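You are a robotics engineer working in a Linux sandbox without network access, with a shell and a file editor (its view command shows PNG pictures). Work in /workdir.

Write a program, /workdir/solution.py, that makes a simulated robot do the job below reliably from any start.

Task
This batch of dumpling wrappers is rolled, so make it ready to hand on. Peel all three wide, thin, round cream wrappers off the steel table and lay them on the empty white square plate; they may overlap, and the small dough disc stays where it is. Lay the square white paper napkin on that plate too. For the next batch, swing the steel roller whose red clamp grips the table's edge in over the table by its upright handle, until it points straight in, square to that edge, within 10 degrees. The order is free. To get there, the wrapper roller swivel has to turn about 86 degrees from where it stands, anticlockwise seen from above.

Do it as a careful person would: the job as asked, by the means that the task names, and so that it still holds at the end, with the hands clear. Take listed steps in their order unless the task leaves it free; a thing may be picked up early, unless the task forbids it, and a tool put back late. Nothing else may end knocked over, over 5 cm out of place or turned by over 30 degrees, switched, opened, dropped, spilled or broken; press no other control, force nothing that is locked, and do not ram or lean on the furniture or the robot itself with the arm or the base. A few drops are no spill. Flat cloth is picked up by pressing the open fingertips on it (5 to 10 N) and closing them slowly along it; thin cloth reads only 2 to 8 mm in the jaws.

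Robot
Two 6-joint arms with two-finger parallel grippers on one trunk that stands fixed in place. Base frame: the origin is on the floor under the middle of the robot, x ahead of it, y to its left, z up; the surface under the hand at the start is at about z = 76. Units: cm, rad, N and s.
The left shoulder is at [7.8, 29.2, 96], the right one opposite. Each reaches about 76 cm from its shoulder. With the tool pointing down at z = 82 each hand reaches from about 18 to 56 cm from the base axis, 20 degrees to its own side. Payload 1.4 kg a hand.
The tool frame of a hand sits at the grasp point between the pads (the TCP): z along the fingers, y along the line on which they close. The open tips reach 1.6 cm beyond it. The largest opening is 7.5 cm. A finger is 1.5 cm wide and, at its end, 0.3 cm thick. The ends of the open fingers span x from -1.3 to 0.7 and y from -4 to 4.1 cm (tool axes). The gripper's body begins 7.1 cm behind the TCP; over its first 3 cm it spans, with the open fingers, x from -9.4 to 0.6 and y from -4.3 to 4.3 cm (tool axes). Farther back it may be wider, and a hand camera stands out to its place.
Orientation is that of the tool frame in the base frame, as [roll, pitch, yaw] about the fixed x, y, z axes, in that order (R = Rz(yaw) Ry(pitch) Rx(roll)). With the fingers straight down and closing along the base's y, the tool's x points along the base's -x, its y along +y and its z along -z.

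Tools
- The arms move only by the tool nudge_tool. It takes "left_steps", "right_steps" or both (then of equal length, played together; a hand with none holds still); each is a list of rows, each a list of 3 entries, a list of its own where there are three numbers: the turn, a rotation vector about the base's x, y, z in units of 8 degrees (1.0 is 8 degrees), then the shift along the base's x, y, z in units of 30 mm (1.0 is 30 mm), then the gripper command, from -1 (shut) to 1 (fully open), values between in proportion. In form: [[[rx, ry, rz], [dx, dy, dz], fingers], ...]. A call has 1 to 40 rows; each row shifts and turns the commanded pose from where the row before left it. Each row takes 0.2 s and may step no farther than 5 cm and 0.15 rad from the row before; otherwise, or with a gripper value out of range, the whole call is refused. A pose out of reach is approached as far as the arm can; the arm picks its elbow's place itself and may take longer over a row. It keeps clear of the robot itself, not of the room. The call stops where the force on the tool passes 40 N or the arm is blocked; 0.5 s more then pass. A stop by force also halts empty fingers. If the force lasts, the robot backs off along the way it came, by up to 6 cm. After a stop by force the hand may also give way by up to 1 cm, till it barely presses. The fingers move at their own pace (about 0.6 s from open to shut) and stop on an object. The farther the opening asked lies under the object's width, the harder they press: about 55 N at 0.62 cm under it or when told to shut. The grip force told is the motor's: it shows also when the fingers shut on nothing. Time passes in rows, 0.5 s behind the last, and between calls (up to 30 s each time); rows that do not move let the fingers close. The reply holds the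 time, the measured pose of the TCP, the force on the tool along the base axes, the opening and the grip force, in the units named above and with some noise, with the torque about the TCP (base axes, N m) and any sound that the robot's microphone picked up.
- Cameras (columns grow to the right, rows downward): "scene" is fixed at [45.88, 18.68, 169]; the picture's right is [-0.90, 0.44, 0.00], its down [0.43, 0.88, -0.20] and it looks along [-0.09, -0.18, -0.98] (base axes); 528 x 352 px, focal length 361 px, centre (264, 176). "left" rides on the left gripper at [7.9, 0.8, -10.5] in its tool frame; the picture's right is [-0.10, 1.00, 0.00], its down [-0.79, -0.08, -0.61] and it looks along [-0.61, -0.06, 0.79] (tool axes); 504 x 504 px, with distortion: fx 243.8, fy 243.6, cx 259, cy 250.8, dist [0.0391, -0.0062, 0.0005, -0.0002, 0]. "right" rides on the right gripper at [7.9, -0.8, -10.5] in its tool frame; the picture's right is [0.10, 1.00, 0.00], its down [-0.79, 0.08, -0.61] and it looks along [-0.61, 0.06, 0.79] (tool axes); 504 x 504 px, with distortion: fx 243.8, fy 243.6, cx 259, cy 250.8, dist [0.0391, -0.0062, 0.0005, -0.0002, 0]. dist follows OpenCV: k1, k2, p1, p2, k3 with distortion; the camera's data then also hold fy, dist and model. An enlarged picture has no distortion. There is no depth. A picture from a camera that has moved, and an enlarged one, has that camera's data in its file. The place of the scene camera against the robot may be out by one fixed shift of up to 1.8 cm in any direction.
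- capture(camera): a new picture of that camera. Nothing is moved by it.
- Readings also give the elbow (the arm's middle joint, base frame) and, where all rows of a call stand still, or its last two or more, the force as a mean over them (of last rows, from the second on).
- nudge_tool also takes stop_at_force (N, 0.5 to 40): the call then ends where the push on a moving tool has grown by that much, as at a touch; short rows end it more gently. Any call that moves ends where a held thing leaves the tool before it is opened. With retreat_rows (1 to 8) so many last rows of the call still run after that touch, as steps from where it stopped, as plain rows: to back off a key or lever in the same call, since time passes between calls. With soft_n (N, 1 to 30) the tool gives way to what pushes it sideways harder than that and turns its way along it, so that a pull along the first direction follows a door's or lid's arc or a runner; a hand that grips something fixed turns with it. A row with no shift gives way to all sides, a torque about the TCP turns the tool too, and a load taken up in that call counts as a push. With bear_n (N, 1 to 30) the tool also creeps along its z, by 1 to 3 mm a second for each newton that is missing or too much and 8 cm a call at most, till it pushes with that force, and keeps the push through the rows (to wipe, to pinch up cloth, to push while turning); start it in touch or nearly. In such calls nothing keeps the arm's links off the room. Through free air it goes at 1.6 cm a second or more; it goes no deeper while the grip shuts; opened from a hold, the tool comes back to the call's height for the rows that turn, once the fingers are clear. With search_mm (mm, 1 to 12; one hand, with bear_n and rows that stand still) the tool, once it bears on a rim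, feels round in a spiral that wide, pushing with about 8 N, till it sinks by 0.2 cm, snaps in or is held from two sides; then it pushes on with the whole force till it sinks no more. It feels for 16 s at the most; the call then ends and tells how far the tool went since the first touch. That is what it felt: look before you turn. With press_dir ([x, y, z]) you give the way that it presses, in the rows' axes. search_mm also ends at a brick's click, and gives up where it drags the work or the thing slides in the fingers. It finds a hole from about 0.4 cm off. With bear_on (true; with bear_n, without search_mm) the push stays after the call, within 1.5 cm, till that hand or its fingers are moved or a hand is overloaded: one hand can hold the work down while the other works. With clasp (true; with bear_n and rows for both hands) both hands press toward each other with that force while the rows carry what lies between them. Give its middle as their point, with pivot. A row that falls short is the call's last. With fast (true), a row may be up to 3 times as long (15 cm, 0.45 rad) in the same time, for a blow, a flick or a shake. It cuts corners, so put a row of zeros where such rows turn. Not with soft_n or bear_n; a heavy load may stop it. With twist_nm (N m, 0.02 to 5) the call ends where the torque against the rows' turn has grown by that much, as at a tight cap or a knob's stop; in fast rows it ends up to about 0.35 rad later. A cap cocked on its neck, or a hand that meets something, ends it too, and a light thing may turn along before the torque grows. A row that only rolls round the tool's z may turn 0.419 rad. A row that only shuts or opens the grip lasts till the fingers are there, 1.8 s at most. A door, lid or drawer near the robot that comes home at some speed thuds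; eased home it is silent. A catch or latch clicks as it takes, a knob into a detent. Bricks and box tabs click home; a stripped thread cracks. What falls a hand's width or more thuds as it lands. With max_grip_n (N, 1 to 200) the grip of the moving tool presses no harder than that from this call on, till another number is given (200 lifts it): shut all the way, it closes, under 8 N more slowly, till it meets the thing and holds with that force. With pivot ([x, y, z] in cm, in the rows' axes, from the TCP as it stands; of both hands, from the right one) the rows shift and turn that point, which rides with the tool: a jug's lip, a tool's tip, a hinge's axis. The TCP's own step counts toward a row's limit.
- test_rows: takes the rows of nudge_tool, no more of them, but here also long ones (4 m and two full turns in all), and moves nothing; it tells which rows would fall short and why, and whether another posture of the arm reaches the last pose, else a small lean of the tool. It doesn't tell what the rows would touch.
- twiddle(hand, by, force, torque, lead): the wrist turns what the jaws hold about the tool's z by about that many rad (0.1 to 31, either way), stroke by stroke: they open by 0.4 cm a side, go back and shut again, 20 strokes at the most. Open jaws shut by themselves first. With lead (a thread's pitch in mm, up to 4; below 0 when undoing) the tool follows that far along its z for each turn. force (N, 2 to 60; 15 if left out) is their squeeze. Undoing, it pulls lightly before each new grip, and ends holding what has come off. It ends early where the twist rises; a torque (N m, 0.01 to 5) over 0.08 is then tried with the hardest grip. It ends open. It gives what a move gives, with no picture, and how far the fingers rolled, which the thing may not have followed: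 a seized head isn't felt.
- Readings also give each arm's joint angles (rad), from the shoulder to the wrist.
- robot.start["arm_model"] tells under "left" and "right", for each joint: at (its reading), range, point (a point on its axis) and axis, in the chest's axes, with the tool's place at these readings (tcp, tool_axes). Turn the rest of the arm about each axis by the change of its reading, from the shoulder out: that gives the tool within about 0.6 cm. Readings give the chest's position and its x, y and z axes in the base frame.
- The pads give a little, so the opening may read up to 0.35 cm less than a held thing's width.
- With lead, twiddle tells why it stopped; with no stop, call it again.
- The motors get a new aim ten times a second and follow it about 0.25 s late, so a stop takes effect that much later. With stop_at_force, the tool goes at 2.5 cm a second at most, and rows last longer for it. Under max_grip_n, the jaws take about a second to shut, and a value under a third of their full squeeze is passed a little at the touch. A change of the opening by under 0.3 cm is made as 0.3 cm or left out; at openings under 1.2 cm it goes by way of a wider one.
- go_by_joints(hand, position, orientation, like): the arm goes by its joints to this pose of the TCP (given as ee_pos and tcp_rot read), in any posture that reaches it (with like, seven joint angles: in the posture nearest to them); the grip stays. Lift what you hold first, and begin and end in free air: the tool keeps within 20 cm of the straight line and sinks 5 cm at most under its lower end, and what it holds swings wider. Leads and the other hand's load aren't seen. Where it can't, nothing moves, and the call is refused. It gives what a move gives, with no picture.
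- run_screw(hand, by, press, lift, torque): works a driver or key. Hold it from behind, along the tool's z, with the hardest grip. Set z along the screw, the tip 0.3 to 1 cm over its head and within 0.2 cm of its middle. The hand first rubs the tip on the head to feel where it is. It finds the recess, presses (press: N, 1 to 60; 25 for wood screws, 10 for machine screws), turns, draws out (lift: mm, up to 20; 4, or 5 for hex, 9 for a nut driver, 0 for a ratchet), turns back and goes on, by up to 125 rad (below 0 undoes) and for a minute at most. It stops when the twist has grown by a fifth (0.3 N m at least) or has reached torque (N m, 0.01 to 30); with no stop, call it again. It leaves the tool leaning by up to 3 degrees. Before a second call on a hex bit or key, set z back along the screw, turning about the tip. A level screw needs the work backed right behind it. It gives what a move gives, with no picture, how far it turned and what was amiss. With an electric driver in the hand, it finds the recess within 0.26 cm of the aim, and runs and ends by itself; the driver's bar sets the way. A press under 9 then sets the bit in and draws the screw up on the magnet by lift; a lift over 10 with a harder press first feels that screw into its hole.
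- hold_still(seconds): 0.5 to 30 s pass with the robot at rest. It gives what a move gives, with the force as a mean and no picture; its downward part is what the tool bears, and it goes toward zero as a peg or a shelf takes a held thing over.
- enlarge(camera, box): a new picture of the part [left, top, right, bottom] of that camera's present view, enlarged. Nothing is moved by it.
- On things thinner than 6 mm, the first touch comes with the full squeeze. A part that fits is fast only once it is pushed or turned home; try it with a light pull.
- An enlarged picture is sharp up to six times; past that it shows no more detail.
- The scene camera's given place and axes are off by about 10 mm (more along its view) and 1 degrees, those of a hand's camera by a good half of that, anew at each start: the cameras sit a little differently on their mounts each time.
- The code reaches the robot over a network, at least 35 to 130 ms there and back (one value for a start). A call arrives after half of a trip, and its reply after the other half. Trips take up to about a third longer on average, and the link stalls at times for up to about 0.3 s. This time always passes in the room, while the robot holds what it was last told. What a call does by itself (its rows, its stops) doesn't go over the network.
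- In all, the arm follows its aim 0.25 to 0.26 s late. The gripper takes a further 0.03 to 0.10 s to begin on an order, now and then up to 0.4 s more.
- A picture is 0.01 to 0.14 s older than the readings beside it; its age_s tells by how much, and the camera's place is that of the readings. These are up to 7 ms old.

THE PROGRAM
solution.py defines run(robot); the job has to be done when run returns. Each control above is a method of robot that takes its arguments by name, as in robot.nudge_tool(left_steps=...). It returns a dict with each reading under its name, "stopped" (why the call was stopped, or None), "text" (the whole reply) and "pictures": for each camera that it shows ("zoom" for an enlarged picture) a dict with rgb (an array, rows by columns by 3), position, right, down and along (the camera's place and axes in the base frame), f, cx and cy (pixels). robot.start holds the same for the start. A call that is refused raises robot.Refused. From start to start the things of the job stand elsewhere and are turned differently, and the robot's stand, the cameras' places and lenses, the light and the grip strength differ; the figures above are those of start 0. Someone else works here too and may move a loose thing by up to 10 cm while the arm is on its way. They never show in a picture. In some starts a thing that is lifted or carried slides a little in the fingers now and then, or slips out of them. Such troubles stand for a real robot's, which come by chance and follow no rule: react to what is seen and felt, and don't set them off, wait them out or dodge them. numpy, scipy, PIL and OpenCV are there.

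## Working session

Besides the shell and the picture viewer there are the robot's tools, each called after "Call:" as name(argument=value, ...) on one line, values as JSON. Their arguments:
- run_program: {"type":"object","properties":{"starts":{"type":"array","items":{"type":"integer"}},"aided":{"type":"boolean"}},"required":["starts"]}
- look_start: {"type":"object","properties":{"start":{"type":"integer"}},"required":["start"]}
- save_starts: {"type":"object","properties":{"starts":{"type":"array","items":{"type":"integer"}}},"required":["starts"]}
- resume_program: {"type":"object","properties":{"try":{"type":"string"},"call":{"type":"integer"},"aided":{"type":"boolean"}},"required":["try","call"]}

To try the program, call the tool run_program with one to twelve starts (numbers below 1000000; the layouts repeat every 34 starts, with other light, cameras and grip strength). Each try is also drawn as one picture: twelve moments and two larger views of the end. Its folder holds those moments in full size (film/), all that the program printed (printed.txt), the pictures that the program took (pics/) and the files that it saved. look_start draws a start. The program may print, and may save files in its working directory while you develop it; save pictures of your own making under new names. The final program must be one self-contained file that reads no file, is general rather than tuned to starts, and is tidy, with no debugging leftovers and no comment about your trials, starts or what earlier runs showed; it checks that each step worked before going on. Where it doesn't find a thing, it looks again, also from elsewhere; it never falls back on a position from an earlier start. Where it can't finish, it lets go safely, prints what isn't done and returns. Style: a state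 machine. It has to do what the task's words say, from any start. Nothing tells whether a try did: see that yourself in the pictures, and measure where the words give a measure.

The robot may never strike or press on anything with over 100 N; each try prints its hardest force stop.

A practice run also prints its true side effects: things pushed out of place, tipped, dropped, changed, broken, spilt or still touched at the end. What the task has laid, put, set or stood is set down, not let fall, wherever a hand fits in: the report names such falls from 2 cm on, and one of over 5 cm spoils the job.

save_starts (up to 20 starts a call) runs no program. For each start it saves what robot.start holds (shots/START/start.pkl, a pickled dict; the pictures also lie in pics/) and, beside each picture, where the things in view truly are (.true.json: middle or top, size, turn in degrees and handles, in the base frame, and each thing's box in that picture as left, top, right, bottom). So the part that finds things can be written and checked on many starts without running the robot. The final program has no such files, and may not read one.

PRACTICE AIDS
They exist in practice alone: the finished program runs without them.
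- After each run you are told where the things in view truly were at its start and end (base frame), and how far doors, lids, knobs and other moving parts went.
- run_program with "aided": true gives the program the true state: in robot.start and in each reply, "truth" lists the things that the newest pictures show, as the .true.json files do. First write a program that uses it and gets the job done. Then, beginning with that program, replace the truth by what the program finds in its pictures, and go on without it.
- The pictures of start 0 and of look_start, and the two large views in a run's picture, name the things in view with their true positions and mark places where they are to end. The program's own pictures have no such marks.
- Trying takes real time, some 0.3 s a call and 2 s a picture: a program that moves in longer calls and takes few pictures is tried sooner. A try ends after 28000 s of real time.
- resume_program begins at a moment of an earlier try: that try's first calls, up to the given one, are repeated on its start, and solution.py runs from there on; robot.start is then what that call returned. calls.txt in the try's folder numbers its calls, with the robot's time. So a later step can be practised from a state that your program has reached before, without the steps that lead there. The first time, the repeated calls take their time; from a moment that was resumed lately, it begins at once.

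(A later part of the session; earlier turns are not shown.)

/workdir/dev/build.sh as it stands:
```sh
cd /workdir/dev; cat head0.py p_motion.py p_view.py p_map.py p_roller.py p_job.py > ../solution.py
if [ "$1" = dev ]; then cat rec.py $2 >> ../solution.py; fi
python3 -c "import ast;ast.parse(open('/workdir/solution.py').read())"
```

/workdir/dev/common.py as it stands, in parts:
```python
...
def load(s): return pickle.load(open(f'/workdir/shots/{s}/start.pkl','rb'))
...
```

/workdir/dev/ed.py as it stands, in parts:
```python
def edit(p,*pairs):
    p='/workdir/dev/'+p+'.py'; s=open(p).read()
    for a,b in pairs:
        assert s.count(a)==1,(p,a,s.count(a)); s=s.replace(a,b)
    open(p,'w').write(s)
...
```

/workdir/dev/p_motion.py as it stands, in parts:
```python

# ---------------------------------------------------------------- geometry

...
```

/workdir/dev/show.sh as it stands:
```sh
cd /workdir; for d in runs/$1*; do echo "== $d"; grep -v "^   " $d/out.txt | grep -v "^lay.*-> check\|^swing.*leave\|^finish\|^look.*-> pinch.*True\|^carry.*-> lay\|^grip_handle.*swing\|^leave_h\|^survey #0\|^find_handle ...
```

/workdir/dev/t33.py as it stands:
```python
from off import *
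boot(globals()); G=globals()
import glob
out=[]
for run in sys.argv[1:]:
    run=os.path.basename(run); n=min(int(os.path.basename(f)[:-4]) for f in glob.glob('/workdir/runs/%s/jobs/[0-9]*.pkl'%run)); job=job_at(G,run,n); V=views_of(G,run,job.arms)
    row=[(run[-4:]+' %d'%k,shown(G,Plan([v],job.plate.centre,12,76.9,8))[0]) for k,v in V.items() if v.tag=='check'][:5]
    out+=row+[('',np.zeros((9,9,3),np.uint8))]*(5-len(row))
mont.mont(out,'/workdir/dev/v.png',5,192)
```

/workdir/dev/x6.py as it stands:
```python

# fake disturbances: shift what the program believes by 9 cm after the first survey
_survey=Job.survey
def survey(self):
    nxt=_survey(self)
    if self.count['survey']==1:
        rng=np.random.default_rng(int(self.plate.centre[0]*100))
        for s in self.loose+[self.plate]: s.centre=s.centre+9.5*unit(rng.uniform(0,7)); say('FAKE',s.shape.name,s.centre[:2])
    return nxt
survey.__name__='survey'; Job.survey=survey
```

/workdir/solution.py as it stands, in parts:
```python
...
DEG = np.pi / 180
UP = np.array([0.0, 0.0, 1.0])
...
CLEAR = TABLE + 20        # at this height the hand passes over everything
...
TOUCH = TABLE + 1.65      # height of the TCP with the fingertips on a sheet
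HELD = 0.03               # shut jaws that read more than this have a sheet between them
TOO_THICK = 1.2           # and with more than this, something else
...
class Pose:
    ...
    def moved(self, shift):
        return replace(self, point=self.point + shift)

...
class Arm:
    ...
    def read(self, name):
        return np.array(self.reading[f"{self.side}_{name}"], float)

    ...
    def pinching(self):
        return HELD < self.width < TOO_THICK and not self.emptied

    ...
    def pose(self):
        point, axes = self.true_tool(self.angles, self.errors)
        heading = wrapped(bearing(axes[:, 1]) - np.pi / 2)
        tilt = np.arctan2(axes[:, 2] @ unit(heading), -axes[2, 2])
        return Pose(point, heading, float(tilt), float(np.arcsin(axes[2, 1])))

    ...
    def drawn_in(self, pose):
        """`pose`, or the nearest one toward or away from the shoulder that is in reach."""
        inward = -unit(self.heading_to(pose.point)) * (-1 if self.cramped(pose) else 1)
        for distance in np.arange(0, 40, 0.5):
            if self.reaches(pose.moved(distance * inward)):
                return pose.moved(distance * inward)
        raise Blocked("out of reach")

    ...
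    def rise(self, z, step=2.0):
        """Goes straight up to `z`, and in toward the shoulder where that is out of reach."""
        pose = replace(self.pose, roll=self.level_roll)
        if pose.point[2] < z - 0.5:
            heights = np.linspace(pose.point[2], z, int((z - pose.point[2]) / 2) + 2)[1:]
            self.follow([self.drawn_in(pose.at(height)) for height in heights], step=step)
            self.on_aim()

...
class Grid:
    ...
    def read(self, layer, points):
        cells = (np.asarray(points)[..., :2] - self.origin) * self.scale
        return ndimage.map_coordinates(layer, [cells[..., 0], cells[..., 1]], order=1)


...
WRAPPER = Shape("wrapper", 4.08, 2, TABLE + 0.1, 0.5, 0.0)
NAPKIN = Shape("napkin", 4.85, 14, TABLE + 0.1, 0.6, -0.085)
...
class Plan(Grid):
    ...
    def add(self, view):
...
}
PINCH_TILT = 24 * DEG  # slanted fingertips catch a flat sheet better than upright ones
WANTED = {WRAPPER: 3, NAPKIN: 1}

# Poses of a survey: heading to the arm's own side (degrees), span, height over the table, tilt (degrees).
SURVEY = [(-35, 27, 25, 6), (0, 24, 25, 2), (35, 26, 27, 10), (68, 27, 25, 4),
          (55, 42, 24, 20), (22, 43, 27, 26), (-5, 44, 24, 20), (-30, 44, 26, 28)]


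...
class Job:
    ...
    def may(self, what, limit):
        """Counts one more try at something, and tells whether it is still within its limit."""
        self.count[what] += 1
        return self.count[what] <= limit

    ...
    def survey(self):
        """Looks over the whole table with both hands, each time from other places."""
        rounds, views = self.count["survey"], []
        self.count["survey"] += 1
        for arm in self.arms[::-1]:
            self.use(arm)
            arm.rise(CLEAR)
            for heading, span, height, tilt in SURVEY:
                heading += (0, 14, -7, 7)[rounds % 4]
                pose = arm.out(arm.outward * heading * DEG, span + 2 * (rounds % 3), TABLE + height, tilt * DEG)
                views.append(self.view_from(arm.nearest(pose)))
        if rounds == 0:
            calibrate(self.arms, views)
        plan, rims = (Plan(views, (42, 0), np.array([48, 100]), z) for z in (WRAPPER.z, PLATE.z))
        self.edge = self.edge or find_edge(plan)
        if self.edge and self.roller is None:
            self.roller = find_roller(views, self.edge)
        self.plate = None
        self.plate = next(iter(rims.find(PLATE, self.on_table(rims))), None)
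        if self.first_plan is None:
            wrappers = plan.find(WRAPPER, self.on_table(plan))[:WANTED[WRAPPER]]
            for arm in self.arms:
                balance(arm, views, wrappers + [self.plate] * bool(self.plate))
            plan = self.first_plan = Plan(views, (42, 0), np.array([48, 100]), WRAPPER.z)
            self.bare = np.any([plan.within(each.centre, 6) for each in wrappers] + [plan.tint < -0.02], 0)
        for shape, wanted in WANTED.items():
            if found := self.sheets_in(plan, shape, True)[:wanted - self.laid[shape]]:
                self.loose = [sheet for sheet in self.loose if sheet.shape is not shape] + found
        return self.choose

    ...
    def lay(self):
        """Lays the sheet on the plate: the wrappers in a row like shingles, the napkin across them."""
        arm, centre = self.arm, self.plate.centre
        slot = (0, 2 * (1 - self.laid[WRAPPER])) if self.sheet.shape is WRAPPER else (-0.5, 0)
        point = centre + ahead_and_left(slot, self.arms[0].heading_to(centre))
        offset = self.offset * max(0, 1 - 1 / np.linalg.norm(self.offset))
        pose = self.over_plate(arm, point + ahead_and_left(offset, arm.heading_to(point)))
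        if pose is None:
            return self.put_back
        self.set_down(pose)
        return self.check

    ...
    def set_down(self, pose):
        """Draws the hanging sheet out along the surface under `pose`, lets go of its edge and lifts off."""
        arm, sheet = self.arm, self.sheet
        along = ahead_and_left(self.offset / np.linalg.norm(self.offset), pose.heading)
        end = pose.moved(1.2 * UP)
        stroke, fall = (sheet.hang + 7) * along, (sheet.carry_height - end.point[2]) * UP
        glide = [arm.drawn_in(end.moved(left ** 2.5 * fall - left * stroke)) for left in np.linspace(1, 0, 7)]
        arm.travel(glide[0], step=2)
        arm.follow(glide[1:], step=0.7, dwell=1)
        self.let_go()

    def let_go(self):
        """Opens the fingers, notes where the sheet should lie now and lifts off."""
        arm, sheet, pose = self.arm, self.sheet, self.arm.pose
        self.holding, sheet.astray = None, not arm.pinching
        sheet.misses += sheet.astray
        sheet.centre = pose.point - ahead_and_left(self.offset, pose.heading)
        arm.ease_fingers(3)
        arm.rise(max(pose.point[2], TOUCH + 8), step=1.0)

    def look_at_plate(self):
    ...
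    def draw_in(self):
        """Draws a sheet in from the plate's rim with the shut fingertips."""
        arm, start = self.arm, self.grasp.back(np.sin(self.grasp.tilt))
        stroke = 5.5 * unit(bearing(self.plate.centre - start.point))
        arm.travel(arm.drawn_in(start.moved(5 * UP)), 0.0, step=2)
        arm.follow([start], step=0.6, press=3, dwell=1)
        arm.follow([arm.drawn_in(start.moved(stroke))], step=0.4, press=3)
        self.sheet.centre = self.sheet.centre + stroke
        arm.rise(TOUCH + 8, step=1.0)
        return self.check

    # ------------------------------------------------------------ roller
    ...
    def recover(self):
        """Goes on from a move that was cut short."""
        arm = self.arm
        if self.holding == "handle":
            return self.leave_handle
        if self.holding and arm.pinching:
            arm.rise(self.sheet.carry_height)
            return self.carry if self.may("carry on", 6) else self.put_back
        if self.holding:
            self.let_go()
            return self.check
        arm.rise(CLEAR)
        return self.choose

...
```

View /workdir/dev/v.png

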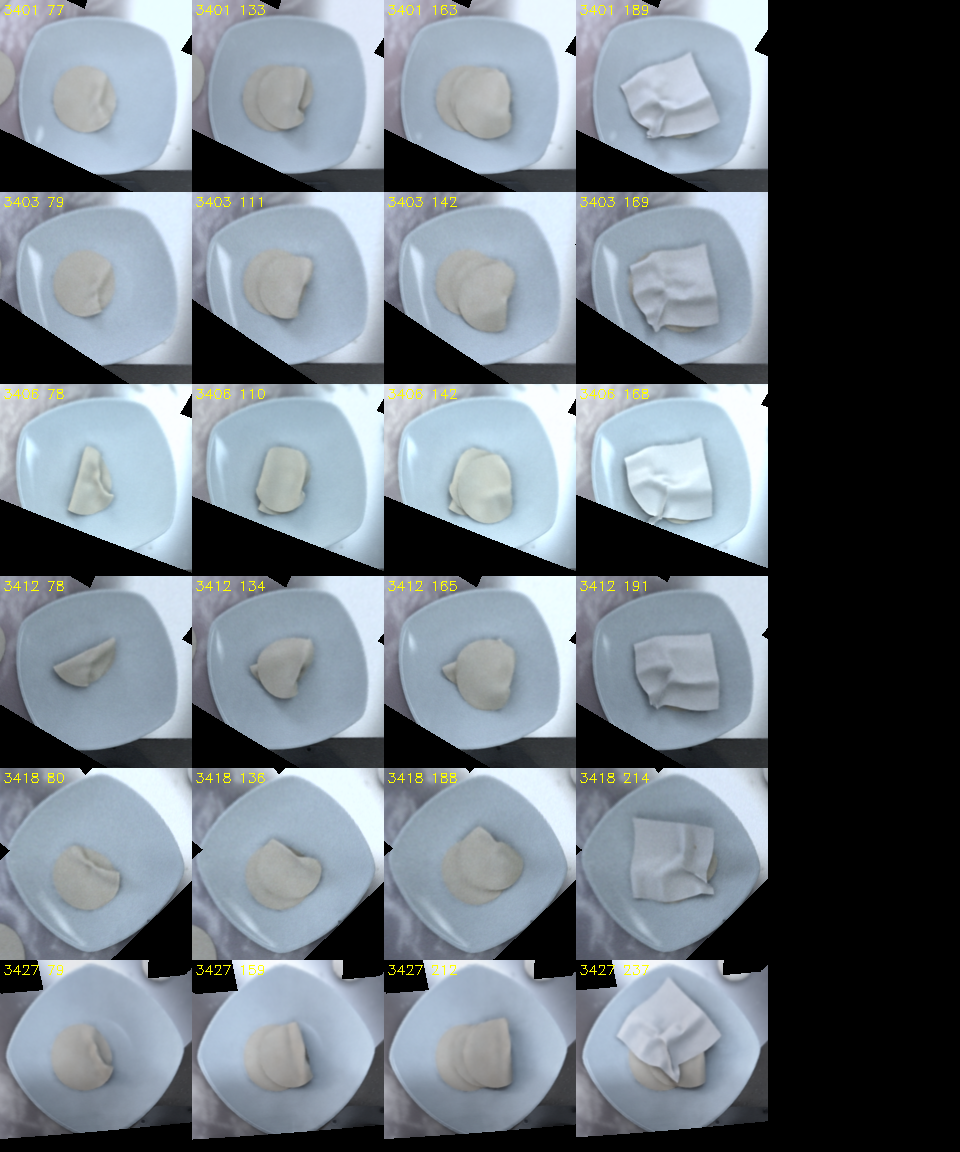

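```bash
cd /workdir/dev; cat > /tmp/e.py <<'EOF'
from ed import *
edit('p_job',
('''WANTED = {WRAPPER: 3, NAPKIN: 1}
''','''WANTED = {WRAPPER: 3, NAPKIN: 1}

# The glide that lays a sheet: by how much it is longer than the sheet hangs, and the power of its curve.
# Limp dough has to be drawn along low down, or its tail folds under.
GLIDES = {WRAPPER: (7, 2.3), NAPKIN: (5, 1)}
'''),
('''        end = pose.moved(1.2 * UP)
        stroke, fall = (sheet.hang + 7) * along, (sheet.carry_height - end.point[2]) * UP
        glide = [arm.drawn_in(end.moved(left ** 2.5 * fall - left * stroke)) for left in np.linspace(1, 0, 7)]
''','''        end, (extra, power) = pose.moved(1.2 * UP), GLIDES[sheet.shape]
        stroke, fall = (sheet.hang + extra) * along, (sheet.carry_height - end.point[2]) * UP
        glide = [arm.drawn_in(end.moved(left ** power * fall - left * stroke)) for left in np.linspace(1, 0, 7)]
'''),
('''(0, 2 * (1 - self.laid[WRAPPER])) if''','''(0.3, 2.5 - 2 * self.laid[WRAPPER]) if'''),
('''PINCH_TILT = 24 * DEG''','''PINCH_TILT = 20 * DEG'''))
EOF
cat ed.py; PYTHONPATH=. python3 /tmp/e.py; sh build.sh dev x6.py; grep -n "GLIDES\|slot =" ../solution.py
```

```text
def edit(p,*pairs):
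    p='/workdir/dev/'+p+'.py'; s=open(p).read()
    for a,b in pairs:
        assert s.count(a)==1,(p,a,s.count(a)); s=s.replace(a,b)
    open(p,'w').write(s)
def cut(p,a,b,new):
    p='/workdir/dev/'+p+'.py'; s=open(p).read(); assert s.count(a)==1,a; i=s.index(a); j=s.index(b,i) if b else len(s); open(p,'w').write(s[:i]+new+s[j:])
914:GLIDES = {WRAPPER: (7, 2.3), NAPKIN: (5, 1)}
1199:        slot = (0.3, 2.5 - 2 * self.laid[WRAPPER]) if self.sheet.shape is WRAPPER else (-0.5, 0)
1217:        end, (extra, power) = pose.moved(1.2 * UP), GLIDES[sheet.shape]
```

Call:
run_program(starts=[3405,3408,3423])

```text
start 3405: the program ran to its end; ended at 398 s after 214 calls; force stops 0; side effects: none; picture: runs/034_start3405/film.png
truly, at the start (base frame, cm): finished dumpling wrapper middle [59.0, 31.0, 76.1], its own corners [[56.2, 33.9, 76.1], [56.2, 28.3, 76.1], [61.9, 28.0, 76.1], [61.8, 33.7, 76.1]], 100% lying open; plate of wrappers middle [43.3, 16.1, 77.0], turned -174.0 degrees; finished dumpling wrapper middle [47.0, 31.0, 76.1], its own corners [[44.1, 33.9, 76.1], [44.2, 28.2, 76.1], [50.0, 28.0, 76.1], [49.9, 33.9, 76.1]], 100% lying open; finished dumpling wrapper middle [65.0, 19.0, 76.1], its own corners [[62.2, 22.0, 76.1], [61.9, 16.1, 76.1], [68.1, 16.5, 76.1], [68.0, 21.8, 76.1]], 100% lying open; paper napkin middle [65.0, 2.0, 76.1], its own corners [[58.9, 5.5, 76.0], [60.9, -3.7, 76.0], [70.5, -1.9, 76.0], [68.7, 7.4, 76.1]], 100% lying open; wrapper roller swivel middle [37.6, -12.1, 78.1], turned to 0.0 degrees (shut 0.0, open 360.0); wrapper roller middle [39.0, -25.6, 78.0], turned to 0.0 degrees (shut 0.0, open 360.0); wrapper roller handle middle [40.8, -38.0, 81.7], turned to -0.0 degrees (shut 0.0, open 30.0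); dough disc middle [45.0, -4.0, 76.5]; dough piece middle [70.2, -17.9, 77.2]; dough piece middle [71.5, -15.3, 77.3]; dough piece middle [75.8, -16.7, 77.1]; dough piece middle [77.2, -22.4, 77.2]; dough piece middle [74.9, -11.8, 77.2]
truly, at the end (base frame, cm): finished dumpling wrapper middle [42.3, 15.4, 77.2], its own corners [[42.2, 19.2, 77.0], [38.4, 15.2, 77.2], [42.8, 12.7, 77.0], [46.2, 15.2, 77.0]], 100% lying open; plate of wrappers middle [43.3, 16.1, 77.0], turned -174.0 degrees; finished dumpling wrapper middle [42.7, 15.0, 77.6], its own corners [[40.3, 17.7, 77.2], [39.9, 14.1, 78.0], [45.2, 13.4, 77.2], [45.9, 16.5, 77.1]], 76% lying open; finished dumpling wrapper middle [42.3, 15.0, 76.9], its own corners [[39.7, 18.1, 76.9], [39.1, 12.3, 77.0], [45.3, 12.3, 76.9], [45.5, 17.6, 76.9]], 100% lying open; paper napkin middle [43.3, 16.5, 78.1], its own corners [[38.5, 19.0, 78.4], [39.8, 12.1, 81.1], [49.1, 13.5, 79.3], [45.7, 22.1, 77.4]], 87% lying open; wrapper roller swivel middle [38.1, -11.6, 78.1], turned to 84.8 degrees (shut 0.0, open 360.0)
truly, parts that move: wrapper roller swivel turns from 0 (shut) to 360 (open) degrees: 0 at the start, -2.4 to 84.8 on the way, 84.8 at the end; wrapper roller turns from 0 (shut) to 360 (open) degrees: 0 at the start, -1067 to 30.1 on the way, -1067 at the end; wrapper roller handle turns from 0 (shut) to 30 (open) degrees: -0 at the start, -0 to -0 on the way, -0 at the end
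Done.

start 3408: the program ran to its end; ended at 372 s after 218 calls; force stops 0; side effects: none; picture: runs/034_start3408/film.png
truly, at the start (base frame, cm): finished dumpling wrapper middle [59.0, 36.0, 76.1], its own corners [[56.2, 38.9, 76.1], [56.2, 33.3, 76.1], [61.9, 33.0, 76.1], [61.8, 38.7, 76.1]], 100% lying open; plate of wrappers middle [45.7, 16.8, 77.0], turned -140.0 degrees; finished dumpling wrapper middle [47.0, 36.0, 76.1], its own corners [[44.1, 38.9, 76.1], [44.2, 33.2, 76.1], [50.0, 33.0, 76.1], [49.9, 38.9, 76.1]], 100% lying open; finished dumpling wrapper middle [65.0, 24.0, 76.1], its own corners [[62.2, 27.0, 76.1], [61.9, 21.1, 76.1], [68.1, 21.5, 76.1], [68.0, 26.8, 76.1]], 100% lying open; paper napkin middle [65.0, 7.0, 76.1], its own corners [[58.9, 10.5, 76.0], [60.9, 1.3, 76.0], [70.5, 3.1, 76.0], [68.7, 12.4, 76.1]], 100% lying open; wrapper roller swivel middle [37.6, -7.1, 78.1], turned to 0.0 degrees (shut 0.0, open 360.0); dough disc middle [45.0, 1.0, 76.5]; wrapper roller middle [39.0, -20.6, 78.0], turned to 0.0 degrees (shut 0.0, open 360.0); wrapper roller handle middle [40.8, -33.0, 81.7], turned to -0.0 degrees (shut 0.0, open 30.0); dough piece middle [72.9, 14.9, 77.2]; dough piece middle [76.1, 8.1, 77.2]
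truly, at the end (base frame, cm): plate of wrappers middle [45.7, 16.8, 77.0], turned -140.0 degrees; paper napkin middle [45.4, 17.3, 77.9], its own corners [[40.4, 20.1, 79.0], [41.0, 12.3, 78.8], [50.5, 13.3, 77.4], [48.7, 22.6, 77.1]], 92% lying open; wrapper roller swivel middle [38.1, -6.6, 78.1], turned to 84.2 degrees (shut 0.0, open 360.0)
truly, parts that move: wrapper roller swivel turns from 0 (shut) to 360 (open) degrees: 0 at the start, -3.2 to 84.3 on the way, 84.2 at the end; wrapper roller turns from 0 (shut) to 360 (open) degrees: 0 at the start, -1060.8 to 39.2 on the way, -1059.1 at the end; wrapper roller handle turns from 0 (shut) to 30 (open) degrees: -0 at the start, -0 to -0 on the way, -0 at the end
Stopped in leave_handle: out of reach
Done.

start 3423: the program ran to its end; ended at 374 s after 214 calls; force stops 0; side effects: none; picture: runs/034_start3423/film.png
truly, at the start (base frame, cm): finished dumpling wrapper middle [23.3, 67.2, 76.1], its own corners [[19.3, 67.2, 76.1], [23.3, 63.3, 76.1], [27.5, 67.1, 76.1], [23.4, 71.1, 76.1]], 100% lying open; plate of wrappers middle [25.5, 41.4, 77.0], turned -129.0 degrees; finished dumpling wrapper middle [14.8, 58.7, 76.1], its own corners [[10.7, 58.7, 76.1], [14.8, 54.7, 76.1], [19.1, 58.7, 76.1], [14.8, 62.7, 76.1]], 100% lying open; finished dumpling wrapper middle [36.1, 62.9, 76.1], its own corners [[32.0, 63.1, 76.1], [35.9, 58.7, 76.1], [40.0, 63.4, 76.1], [36.2, 67.1, 76.1]], 100% lying open; paper napkin middle [48.1, 51.0, 76.1], its own corners [[41.3, 49.1, 76.0], [49.2, 44.0, 76.0], [54.7, 52.1, 76.0], [46.9, 57.3, 76.1]], 100% lying open; wrapper roller swivel middle [38.7, 21.6, 78.1], turned to 0.0 degrees (shut 0.0, open 360.0); dough disc middle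 [38.2, 32.5, 76.5]; dough piece middle [48.0, 62.1, 77.2]; wrapper roller middle [49.2, 13.1, 78.0], turned to 0.0 degrees (shut 0.0, open 360.0); dough piece middle [55.2, 59.5, 77.2]; dough piece middle [52.0, 65.6, 77.2]; dough piece middle [43.3, 72.8, 77.1]; dough piece middle [58.5, 57.9, 77.2]; dough piece middle [56.0, 62.9, 77.2]; wrapper roller handle middle [59.3, 5.5, 81.7], turned to -0.0 degrees (shut 0.0, open 30.0); dough piece middle [51.7, 68.9, 77.3]
truly, at the end (base frame, cm): finished dumpling wrapper middle [26.5, 39.3, 77.2], its own corners [[23.7, 41.6, 76.9], [24.4, 36.1, 77.6], [27.1, 38.8, 77.0], [29.3, 42.0, 76.9]], 89% lying open; plate of wrappers middle [25.5, 41.4, 77.0], turned -129.0 degrees; finished dumpling wrapper middle [27.0, 36.0, 77.3], its own corners [[24.4, 38.3, 77.2], [24.2, 33.0, 77.7], [30.0, 34.8, 77.6], [30.0, 38.5, 77.1]], 87% lying open; paper napkin middle [25.4, 41.4, 77.9], its own corners [[20.4, 37.8, 77.6], [27.9, 35.8, 78.0], [31.4, 43.9, 77.8], [22.5, 46.8, 77.0]], 88% lying open; wrapper roller swivel middle [38.7, 22.2, 78.1], turned to 86.4 degrees (shut 0.0, open 360.0); dough disc middle [38.2, 32.5, 76.5]; wrapper roller middle [47.8, 32.2, 78.0], turned to -1082.3 degrees (shut 0.0, open 360.0); dough piece middle [48.0, 62.1, 77.2]; wrapper roller handle middle [55.9, 41.8, 81.7], turned to -0.0 degrees (shut 0.0, open 30.0); dough piece middle [43.3, 72.8, 77.1]; dough piece middle [55.2, 59.5, 77.2]; dough piece middle [52.0, 65.6, 77.2]; dough piece middle [42.1, 75.7, 77.2]; dough piece middle [51.7, 68.9, 77.3]; dough piece middle [45.9, 74.3, 77.2]; dough piece middle [56.0, 62.9, 77.2]
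truly, parts that move: wrapper roller swivel turns from 0 (shut) to 360 (open) degrees: 0 at the start, -2 to 86.4 on the way, 86.4 at the end; wrapper roller turns from 0 (shut) to 360 (open) degrees: 0 at the start, -1082.3 to 25.3 on the way, -1082.3 at the end; wrapper roller handle turns from 0 (shut) to 30 (open) degrees: -0 at the start, -0 to -0 on the way, -0 at the end
Done.
```

```bash
cd /workdir/dev; sh show.sh 034; python3 t33.py ../runs/034*; grep -n "leave_handle" -B6 -A4 ../runs/034_start3408/out.txt | tail -30
```

```text
== runs/034_start3405
FAKE wrapper [73.6 21.44]
FAKE wrapper [55.56 34.2 ]
FAKE wrapper [64.46 23.68]
FAKE napkin [73.4 -0.38]
FAKE plate [48.14 23.89]
look #35 t68 l >choose wrapper [64.35 17.19] flat False tilt -1
look #37 t72 l >pinch wrapper [64.6 17.19] flat False tilt 30
pinch #41 t90 l >carry w 0.27 level 0.00
carry #48 t94 l >carry w 0.27 plate [43.02 15.87] e0.94 s0.47
check #56 t110 l >choose load [44, 0] laid [1] at [44.3 17.1]
look #58 t112 l >choose wrapper [59.96 29.43] flat False tilt 30
look #60 t116 l >pinch wrapper [60.21 29.68] flat False tilt 20
pinch #64 t130 l >choose w MISS level 0.00
look #72 t134 l >pinch wrapper [60.21 29.43] flat False tilt 20
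pinch #76 t149 l >choose w MISS level 0.00
look #84 t153 l >pinch wrapper [60.21 29.43] flat False tilt 20
pinch #88 t170 l >carry w 0.36 level 0.00
check #101 t192 l >choose load [49, 0] laid [2] at [44.3 17.2]
look #107 t193 l >choose wrapper [46.42 31.29] tilt 20
pinch #113 t217 l >carry w 0.18 level 0.27
check #134 t238 l >choose load [53, 0] laid [3] at [43.6 15.3]
choose #140 t238 l >survey 
survey #140 t296 l >choose loose [('n', [64.2, 1.8])] plate [42.79 16.02] roller -87.6 cast [0.1 0.12]
pinch #183 t323 l >carry w 0.15 level 0.27
check #196 t352 l >choose load [2, 89] laid [3, 1] at [43.5 16. ]
find_handle #210 t393 r >choose roller 0.8
== runs/034_start3408
FAKE wrapper [45.41 45.63]
FAKE wrapper [72.46 29.79]
FAKE wrapper [59.06 26.71]
FAKE napkin [55.72 4.03]
FAKE plate [55.01 17.6 ]
look #35 t74 l >choose wrapper [66.71 24.54] flat False tilt -1
pinch #42 t102 l >carry w 0.14 level 1.12
carry #57 t105 l >carry w 0.14 plate [45.77 16.85] e0.89 s0.42
check #65 t123 l >choose load [44, 0] laid [1] at [46.9 20. ]
look #67 t126 l >choose wrapper [58.82 36.51] tilt 31
pinch #73 t151 l >choose w MISS level 1.98
pinch #93 t177 l >carry w 0.2 level 0.43
check #115 t195 l >choose load [51, 0] laid [2] at [46.9 18.1]
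look #117 t200 l >choose wrapper [46.67 36.31] tilt 20
pinch #124 t226 l >choose w MISS level 0.21
pinch #144 t252 l >carry w 0.17 level 0.97
check #165 t273 l >choose load [55, 0] laid [3] at [46.4 16.2]
look #171 t284 l >choose napkin [64.99 7.17] tilt 20
pinch #187 t306 l >carry w 0.14 level 0.97
check #200 t326 l >choose load [0, 85] laid [3, 1] at [46.3 16.8]
recover #212 t358 r >leave_handle 
find_handle #215 t366 r >choose roller 0.4
== runs/034_start3423
FAKE wrapper [43.2 69.37]
FAKE wrapper [13.41 68.17]
FAKE wrapper [24.8 58.1]
FAKE napkin [55.36 56.72]
FAKE plate [17.12 45.6 ]
look #36 t74 l >choose wrapper [37.95 64.87] flat False tilt -1
pinch #43 t105 l >carry w 0.26 level 0.53
carry #58 t109 l >carry w 0.26 plate [25.76 41.44] e0.65 s0.57
check #66 t124 l >choose load [39, 0] laid [1] at [26.1 42.8]
look #68 t131 l >choose wrapper [23.28 67.15] tilt 20
pinch #76 t157 l >carry w 0.15 level 1.10
check #97 t175 l >choose load [66, 0] laid [2] at [25.6 42.8]
look #99 t178 l >choose wrapper [14.31 58.79] tilt 20
pinch #105 t203 l >choose w MISS level 0.81
pinch #125 t230 l >choose w MISS level 0.85
pinch #145 t255 l >carry w 0.15 level 1.05
check #166 t272 l >choose load [80, 0] laid [3] at [26.9 41.1]
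look #168 t284 l >choose napkin [48.26 51.09] tilt 20
pinch #184 t311 l >carry w 0.19 level 1.05
check #197 t330 l >choose load [25, 84] laid [3, 1] at [26.6 41.9]
find_handle #210 t370 l >choose roller 2.3
79-carry #194 t310 l -> lay w 0.14 plate [45.85 17.03] e0.89 s0.72
80-     at z79.8 press 0 err [ 0.01 -0.03 -0.26] tilt -0.8 roll 0.1 Fz -1.1
81-lay #196 t322 l -> check 
82-check #200 t326 l -> choose load [0, 85] laid [3, 1] astray 0 at [46.3 16.8]
83-find_handle #202 t334 r -> grip_handle roller -83.2
84-grip_handle #205 t344 r -> swing w 3.09 off [-0.99  0.11 -0.15] tilt 45
85:swing #209 t357 r -> leave_handle 
86:leave_handle #211 BLOCKED out of reach [63.98 -6.15 83.01] w 3.03
87:recover #212 t358 r -> leave_handle 
88:leave_handle #212 t364 r -> choose roller 1.0
89-find_handle #215 t366 r -> choose roller 0.4
90-finish #217 t372 r -> None 
```

View /workdir/runs/034_start3423/film.png

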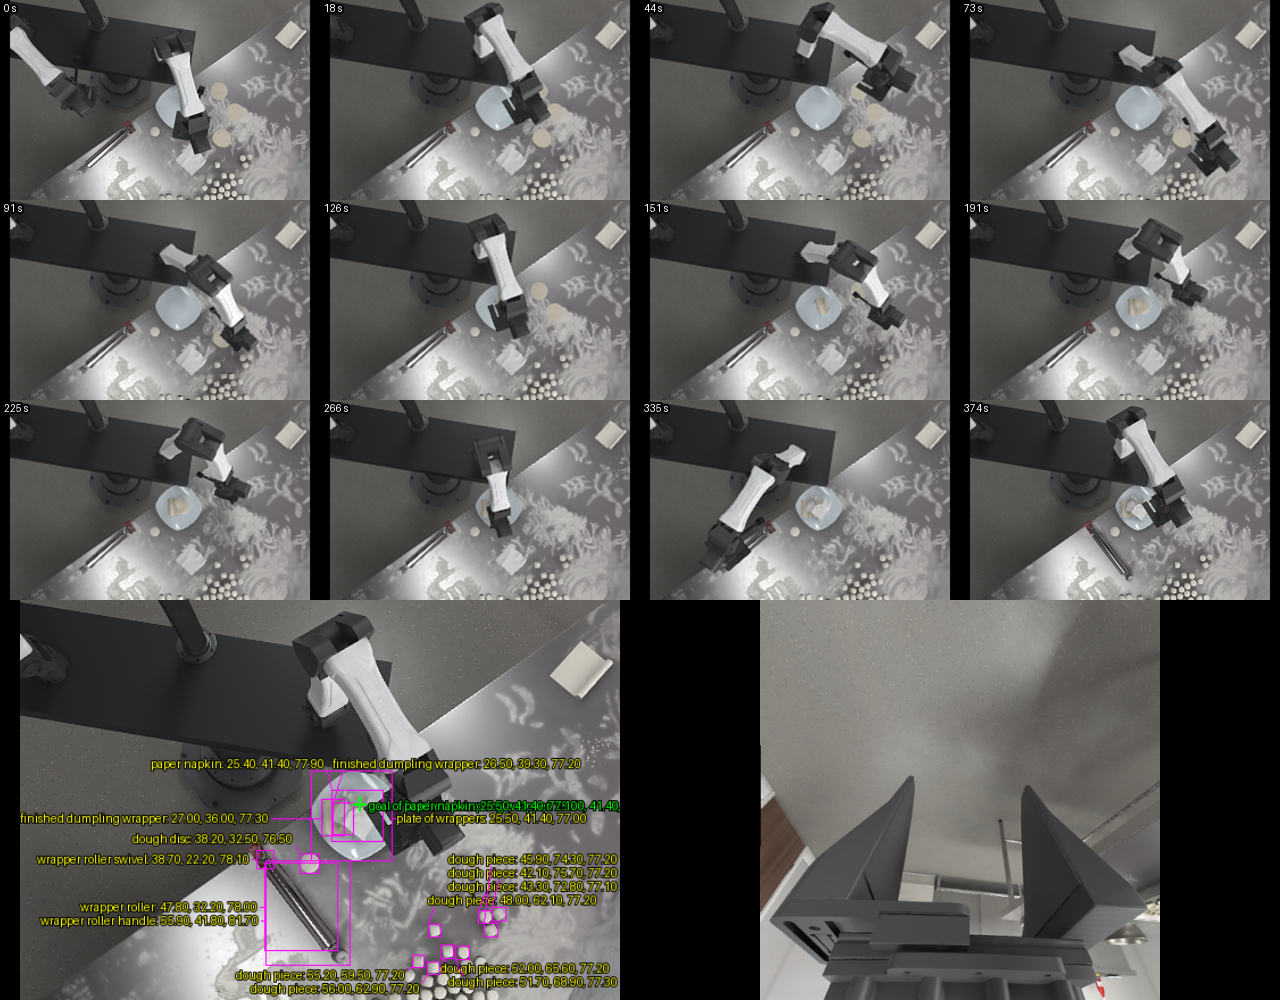

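View /workdir/dev/v.png

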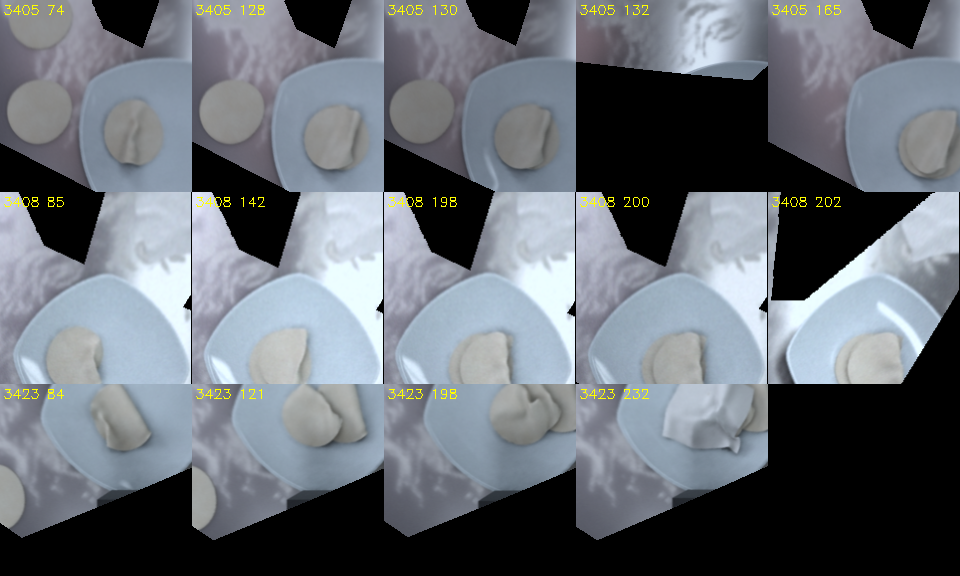

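```bash
cd /workdir/dev; grep -v "cmd" ../runs/034_start3423/out.txt | sed -n 5,32p | cut -c1-200
```

```text
FAKE napkin [55.36 56.72]
FAKE plate [17.12 45.6 ]
look #36 t74 l -> choose wrapper [37.95 64.87] flat False tilt -1
look #39 t79 l -> pinch wrapper [35.95 63.14] flat True tilt 20
     at z80.7 press 0 err [-0.15  0.02 -0.52] tilt -0.9 roll 0.2 Fz -0.4
     at z77.7 press 8 err [0.42 0.08 0.81] tilt 1.0 roll 0.2 Fz 11.9
pinch #43 t105 l -> carry w 0.26 level 0.53
carry #58 t109 l -> carry w 0.26 plate [25.76 41.44] e0.65 s0.57
carry #60 t111 l -> lay w 0.26 plate [26.2  41.13] e0.77 s0.69
     at z79.8 press 0 err [ 0.19 -0.04  0.2 ] tilt 0.2 roll 0.3 Fz 1.5
lay #62 t122 l -> check 
check #66 t124 l -> choose load [39, 0] laid [1] astray 0 at [26.1 42.8]
look #68 t131 l -> choose wrapper [23.28 67.15] flat True tilt 20
look #72 t137 l -> pinch wrapper [23.31 67.45] flat True tilt 20
     at z80.7 press 0 err [-0.2   0.12 -0.38] tilt -0.6 roll -0.0 Fz -1.6
     at z77.7 press 8 err [0.41 0.14 0.86] tilt 1.1 roll 0.3 Fz 11.7
pinch #76 t157 l -> carry w 0.15 level 1.10
carry #91 t162 l -> lay w 0.15 plate [25.97 41.33] e0.75 s0.71
     at z79.8 press 0 err [ 0.05 -0.02  0.17] tilt 0.3 roll -0.4 Fz 0.7
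lay #93 t173 l -> check 
check #97 t175 l -> choose load [66, 0] laid [2] astray 0 at [25.6 42.8]
look #99 t178 l -> choose wrapper [14.31 58.79] flat True tilt 20
look #101 t183 l -> pinch wrapper [14.78 59.04] flat True tilt 20
     at z80.7 press 0 err [-0.11  0.19 -0.12] tilt -0.6 roll 0.1 Fz -0.3
     at z77.7 press 8 err [0.69 0.14 0.77] tilt 1.6 roll -0.1 Fz 14.9
pinch #105 t203 l -> choose w MISS level 0.81
look #121 t208 l -> pinch wrapper [14.12 59.61] flat True tilt 20
     at z80.7 press 0 err [-0.15  0.14 -0.25] tilt -0.8 roll -0.4 Fz -2.0
```

```bash
cd /workdir/dev; cat > /tmp/q.py <<'EOF'
import pickle,sys
f=open('/workdir/runs/%s/log.pkl'%sys.argv[1],'rb'); L=[]
while True:
    try: L.append(pickle.load(f))
    except EOFError: break
for i in range(int(sys.argv[2]),int(sys.argv[3])):
    e=L[i]; r=e['r']; s=e['side']
    print(i+1,e['call'],e['tag'],e['rows'],e['args'],r.get('stopped'),r.get(s+'_ee_pos'),r.get(s+'_grip_width'),r.get(s+'_joint angles'),r.get(s+'_force'))
    print('    ',[k for k in r if ' ' in k and 'joint' not in k and 'chest' not in k])
EOF
python3 /tmp/q.py 034_start3408 208 215
```

```text
209 nudge_tool grip_handle 3 {'max_grip_n': 25} None [39.46, -32.91, 82.86] 3.09 [0.182, 0.468, 0.0, 1.963, 0.808, 2.372, 1.592] [5.1, 1.0, 0.2]
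     ['left_mean force', 'right_mean force']
210 nudge_tool swing 40 {} None [60.78, -19.08, 82.77] 3.03 [0.323, 0.894, 0.0, 1.271, 0.4, 2.135, 0.527] [-12.0, -6.7, 0.6]
     []
211 nudge_tool swing 22 {} None [64.08, -5.58, 82.89] 3.03 [0.471, 1.136, 0.0, 0.817, 0.482, 1.906, 0.216] [3.3, 2.1, 3.1]
     ['left_mean force', 'right_mean force']
212 nudge_tool leave_handle 7 {} None [64.09, -5.8, 82.9] 3.03 [0.469, 1.136, 0.0, 0.817, 0.485, 1.911, 0.211] [1.1, 1.0, -0.3]
     ['left_mean force', 'right_mean force', 'right hand out of reach, approached as far as the arm can']
213 nudge_tool leave_handle 1 {} None [64.12, -5.74, 82.92] 7.51 [0.469, 1.136, 0.0, 0.817, 0.483, 1.911, 0.213] [0.3, -0.6, 0.9]
     ['left_mean force', 'right_mean force']
214 nudge_tool leave_handle 11 {} None [58.32, -5.27, 86.09] 7.51 [0.508, 0.834, 0.0, 1.25, 0.365, 1.876, 0.291] [6.9, 1.9, -0.7]
     []
215 nudge_tool leave_handle 8 {} None [58.78, -3.95, 96.26] 7.51 [0.524, 0.845, 0.0, 0.824, 0.773, 1.878, 0.304] [-12.4, -8.4, -3.9]
     []
```

```bash
cd /workdir/dev; cat > /tmp/e.py <<'EOF'
from ed import *
edit('p_job',
('''
# The glide that lays a sheet: by how much it is longer than the sheet hangs, and the power of its curve.
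# Limp dough has to be drawn along low down, or its tail folds under.
GLIDES = {WRAPPER: (7, 2.3), NAPKIN: (5, 1)}
''',''),
('''        """Draws the hanging sheet out along the surface under `pose`, lets go of its edge and lifts off."""
        arm, sheet = self.arm, self.sheet
''','''        """Draws the hanging sheet out along the surface under `pose`, lets go of its edge and lifts off.

        On the slippery bare plate a wrapper is drawn farther and lower down, or its tail would slide under it.
        """
        arm, sheet = self.arm, self.sheet
        extra, power = (7, 2.5) if sheet.shape is WRAPPER and not self.laid[WRAPPER] else (5, 1)
'''),
('''        end, (extra, power) = pose.moved(1.2 * UP), GLIDES[sheet.shape]
''','''        end = pose.moved(1.2 * UP)
'''),
('''        self.holding, sheet.astray = None, not arm.pinching
''','''        sheet.astray = not arm.pinching
'''),
('''        arm.rise(max(pose.point[2], TOUCH + 8), step=1.0)
''','''        arm.rise(TOUCH + 8, step=1.0)
        self.holding = None
'''),
('''(0.3, 2.5 - 2 * self.laid[WRAPPER])''','''(0.3, 2.3 - 2 * self.laid[WRAPPER])'''))
edit('p_motion',
('''        return HELD < self.width < TOO_THICK and not self.emptied''','''        return self.opening == 0 and HELD < self.width < TOO_THICK and not self.emptied'''))
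EOF
PYTHONPATH=. python3 /tmp/e.py; sh build.sh
awk 'length>120{print FILENAME": "FNR": "length}' ../solution.py; python3 -m pyflakes ../solution.py 2>&1 | head; wc ../solution.py
python3 - <<'EOF'
import ast,re,collections
s=open('/workdir/solution.py').read(); t=ast.parse(s)
names=set()
for n in ast.walk(t):
    if isinstance(n,(ast.FunctionDef,ast.ClassDef)): names.add(n.name)
    if isinstance(n,ast.Assign):
        for x in n.targets:
            for y in ast.walk(x):
                if isinstance(y,ast.Name): names.add(y.id)
                if isinstance(y,ast.Attribute): names.add(y.attr)
    if isinstance(n,ast.alias): names.add(n.asname or n.name)
    if isinstance(n,ast.arg): names.add(n.arg)
print([n for n in sorted(names) if len(re.findall(r'\b'+n+r'\b',s))<2])
EOF
```

```text
python3.13: No module named pyflakes
 1379  7586 64988 ../solution.py
[]
```

```bash
cd /workdir/dev; cat > /tmp/e.py <<'EOF'
from ed import *
edit('p_job',
('''        if rounds == 0:
            calibrate''','''        if self.first_plan is None:
            calibrate'''),
('''            return self.carry if self.may("carry on", 6) else self.put_back
''','''            return self.carry if self.plate and self.may("carry on", 6) else self.put_back
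'''),
('''            self.let_go()
            return self.check
        arm.rise(CLEAR)''','''            self.let_go()
            return self.check if self.plate else self.choose
        arm.rise(CLEAR)'''))
s=open('p_roller.py').read()
if '# ------' not in s:
    open('p_roller.py','w').write('\n\n# ---------------------------------------------------------------- finding the roller\n\n'+s.lstrip('\n'))
s=open('p_motion.py').read()
open('p_motion.py','w').write('\n\n'+s.lstrip('\n'))
EOF
PYTHONPATH=. python3 /tmp/e.py; sh build.sh; grep -n -B3 -A2 "^# -----" ../solution.py | cut -c1-110; grep -n "open(\|pickle\|say(" ../solution.py; md5sum ../solution.py
```

```text
33-HANDLE_TOP = TABLE + 11.5
34-
35-
36:# ---------------------------------------------------------------- geometry
37-
38-def unit(angle):
--
94-        return self.moved(-distance * unit(self.heading))
95-
96-
97:# ---------------------------------------------------------------- arms
98-
99-class Chain:
--
395-        return replace(pose, roll=self.level_roll)
396-
397-
398:# ---------------------------------------------------------------- cameras
399-
400-def smooth(image, sigma):
--
485-        return ndimage.map_coordinates(layer, [cells[..., 0], cells[..., 1]], order=1)
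486-
487-
488:# ---------------------------------------------------------------- calibration
489-
490-def table_marks(view):
--
598-        view.position, view.axes = view.stand(view.arm.errors)
599-
600-
601:# ---------------------------------------------------------------- finding things
602-
603-@dataclass(frozen=True)
--
815-    arm.cast += np.median(offsets) if offsets else 0.0
816-
817-
818:# ---------------------------------------------------------------- finding the roller
819-
820-@dataclass
--
889-    return at_height(top - ahead_and_left(CAP_PLACE, bearing(top - edge.pivot)), HANDLE_GRIP)
890-
891-
892:# ---------------------------------------------------------------- the job
893-
894-@dataclass(frozen=True)
ce73cb8faa179d4daf782d8b5eae9d16  ../solution.py
```

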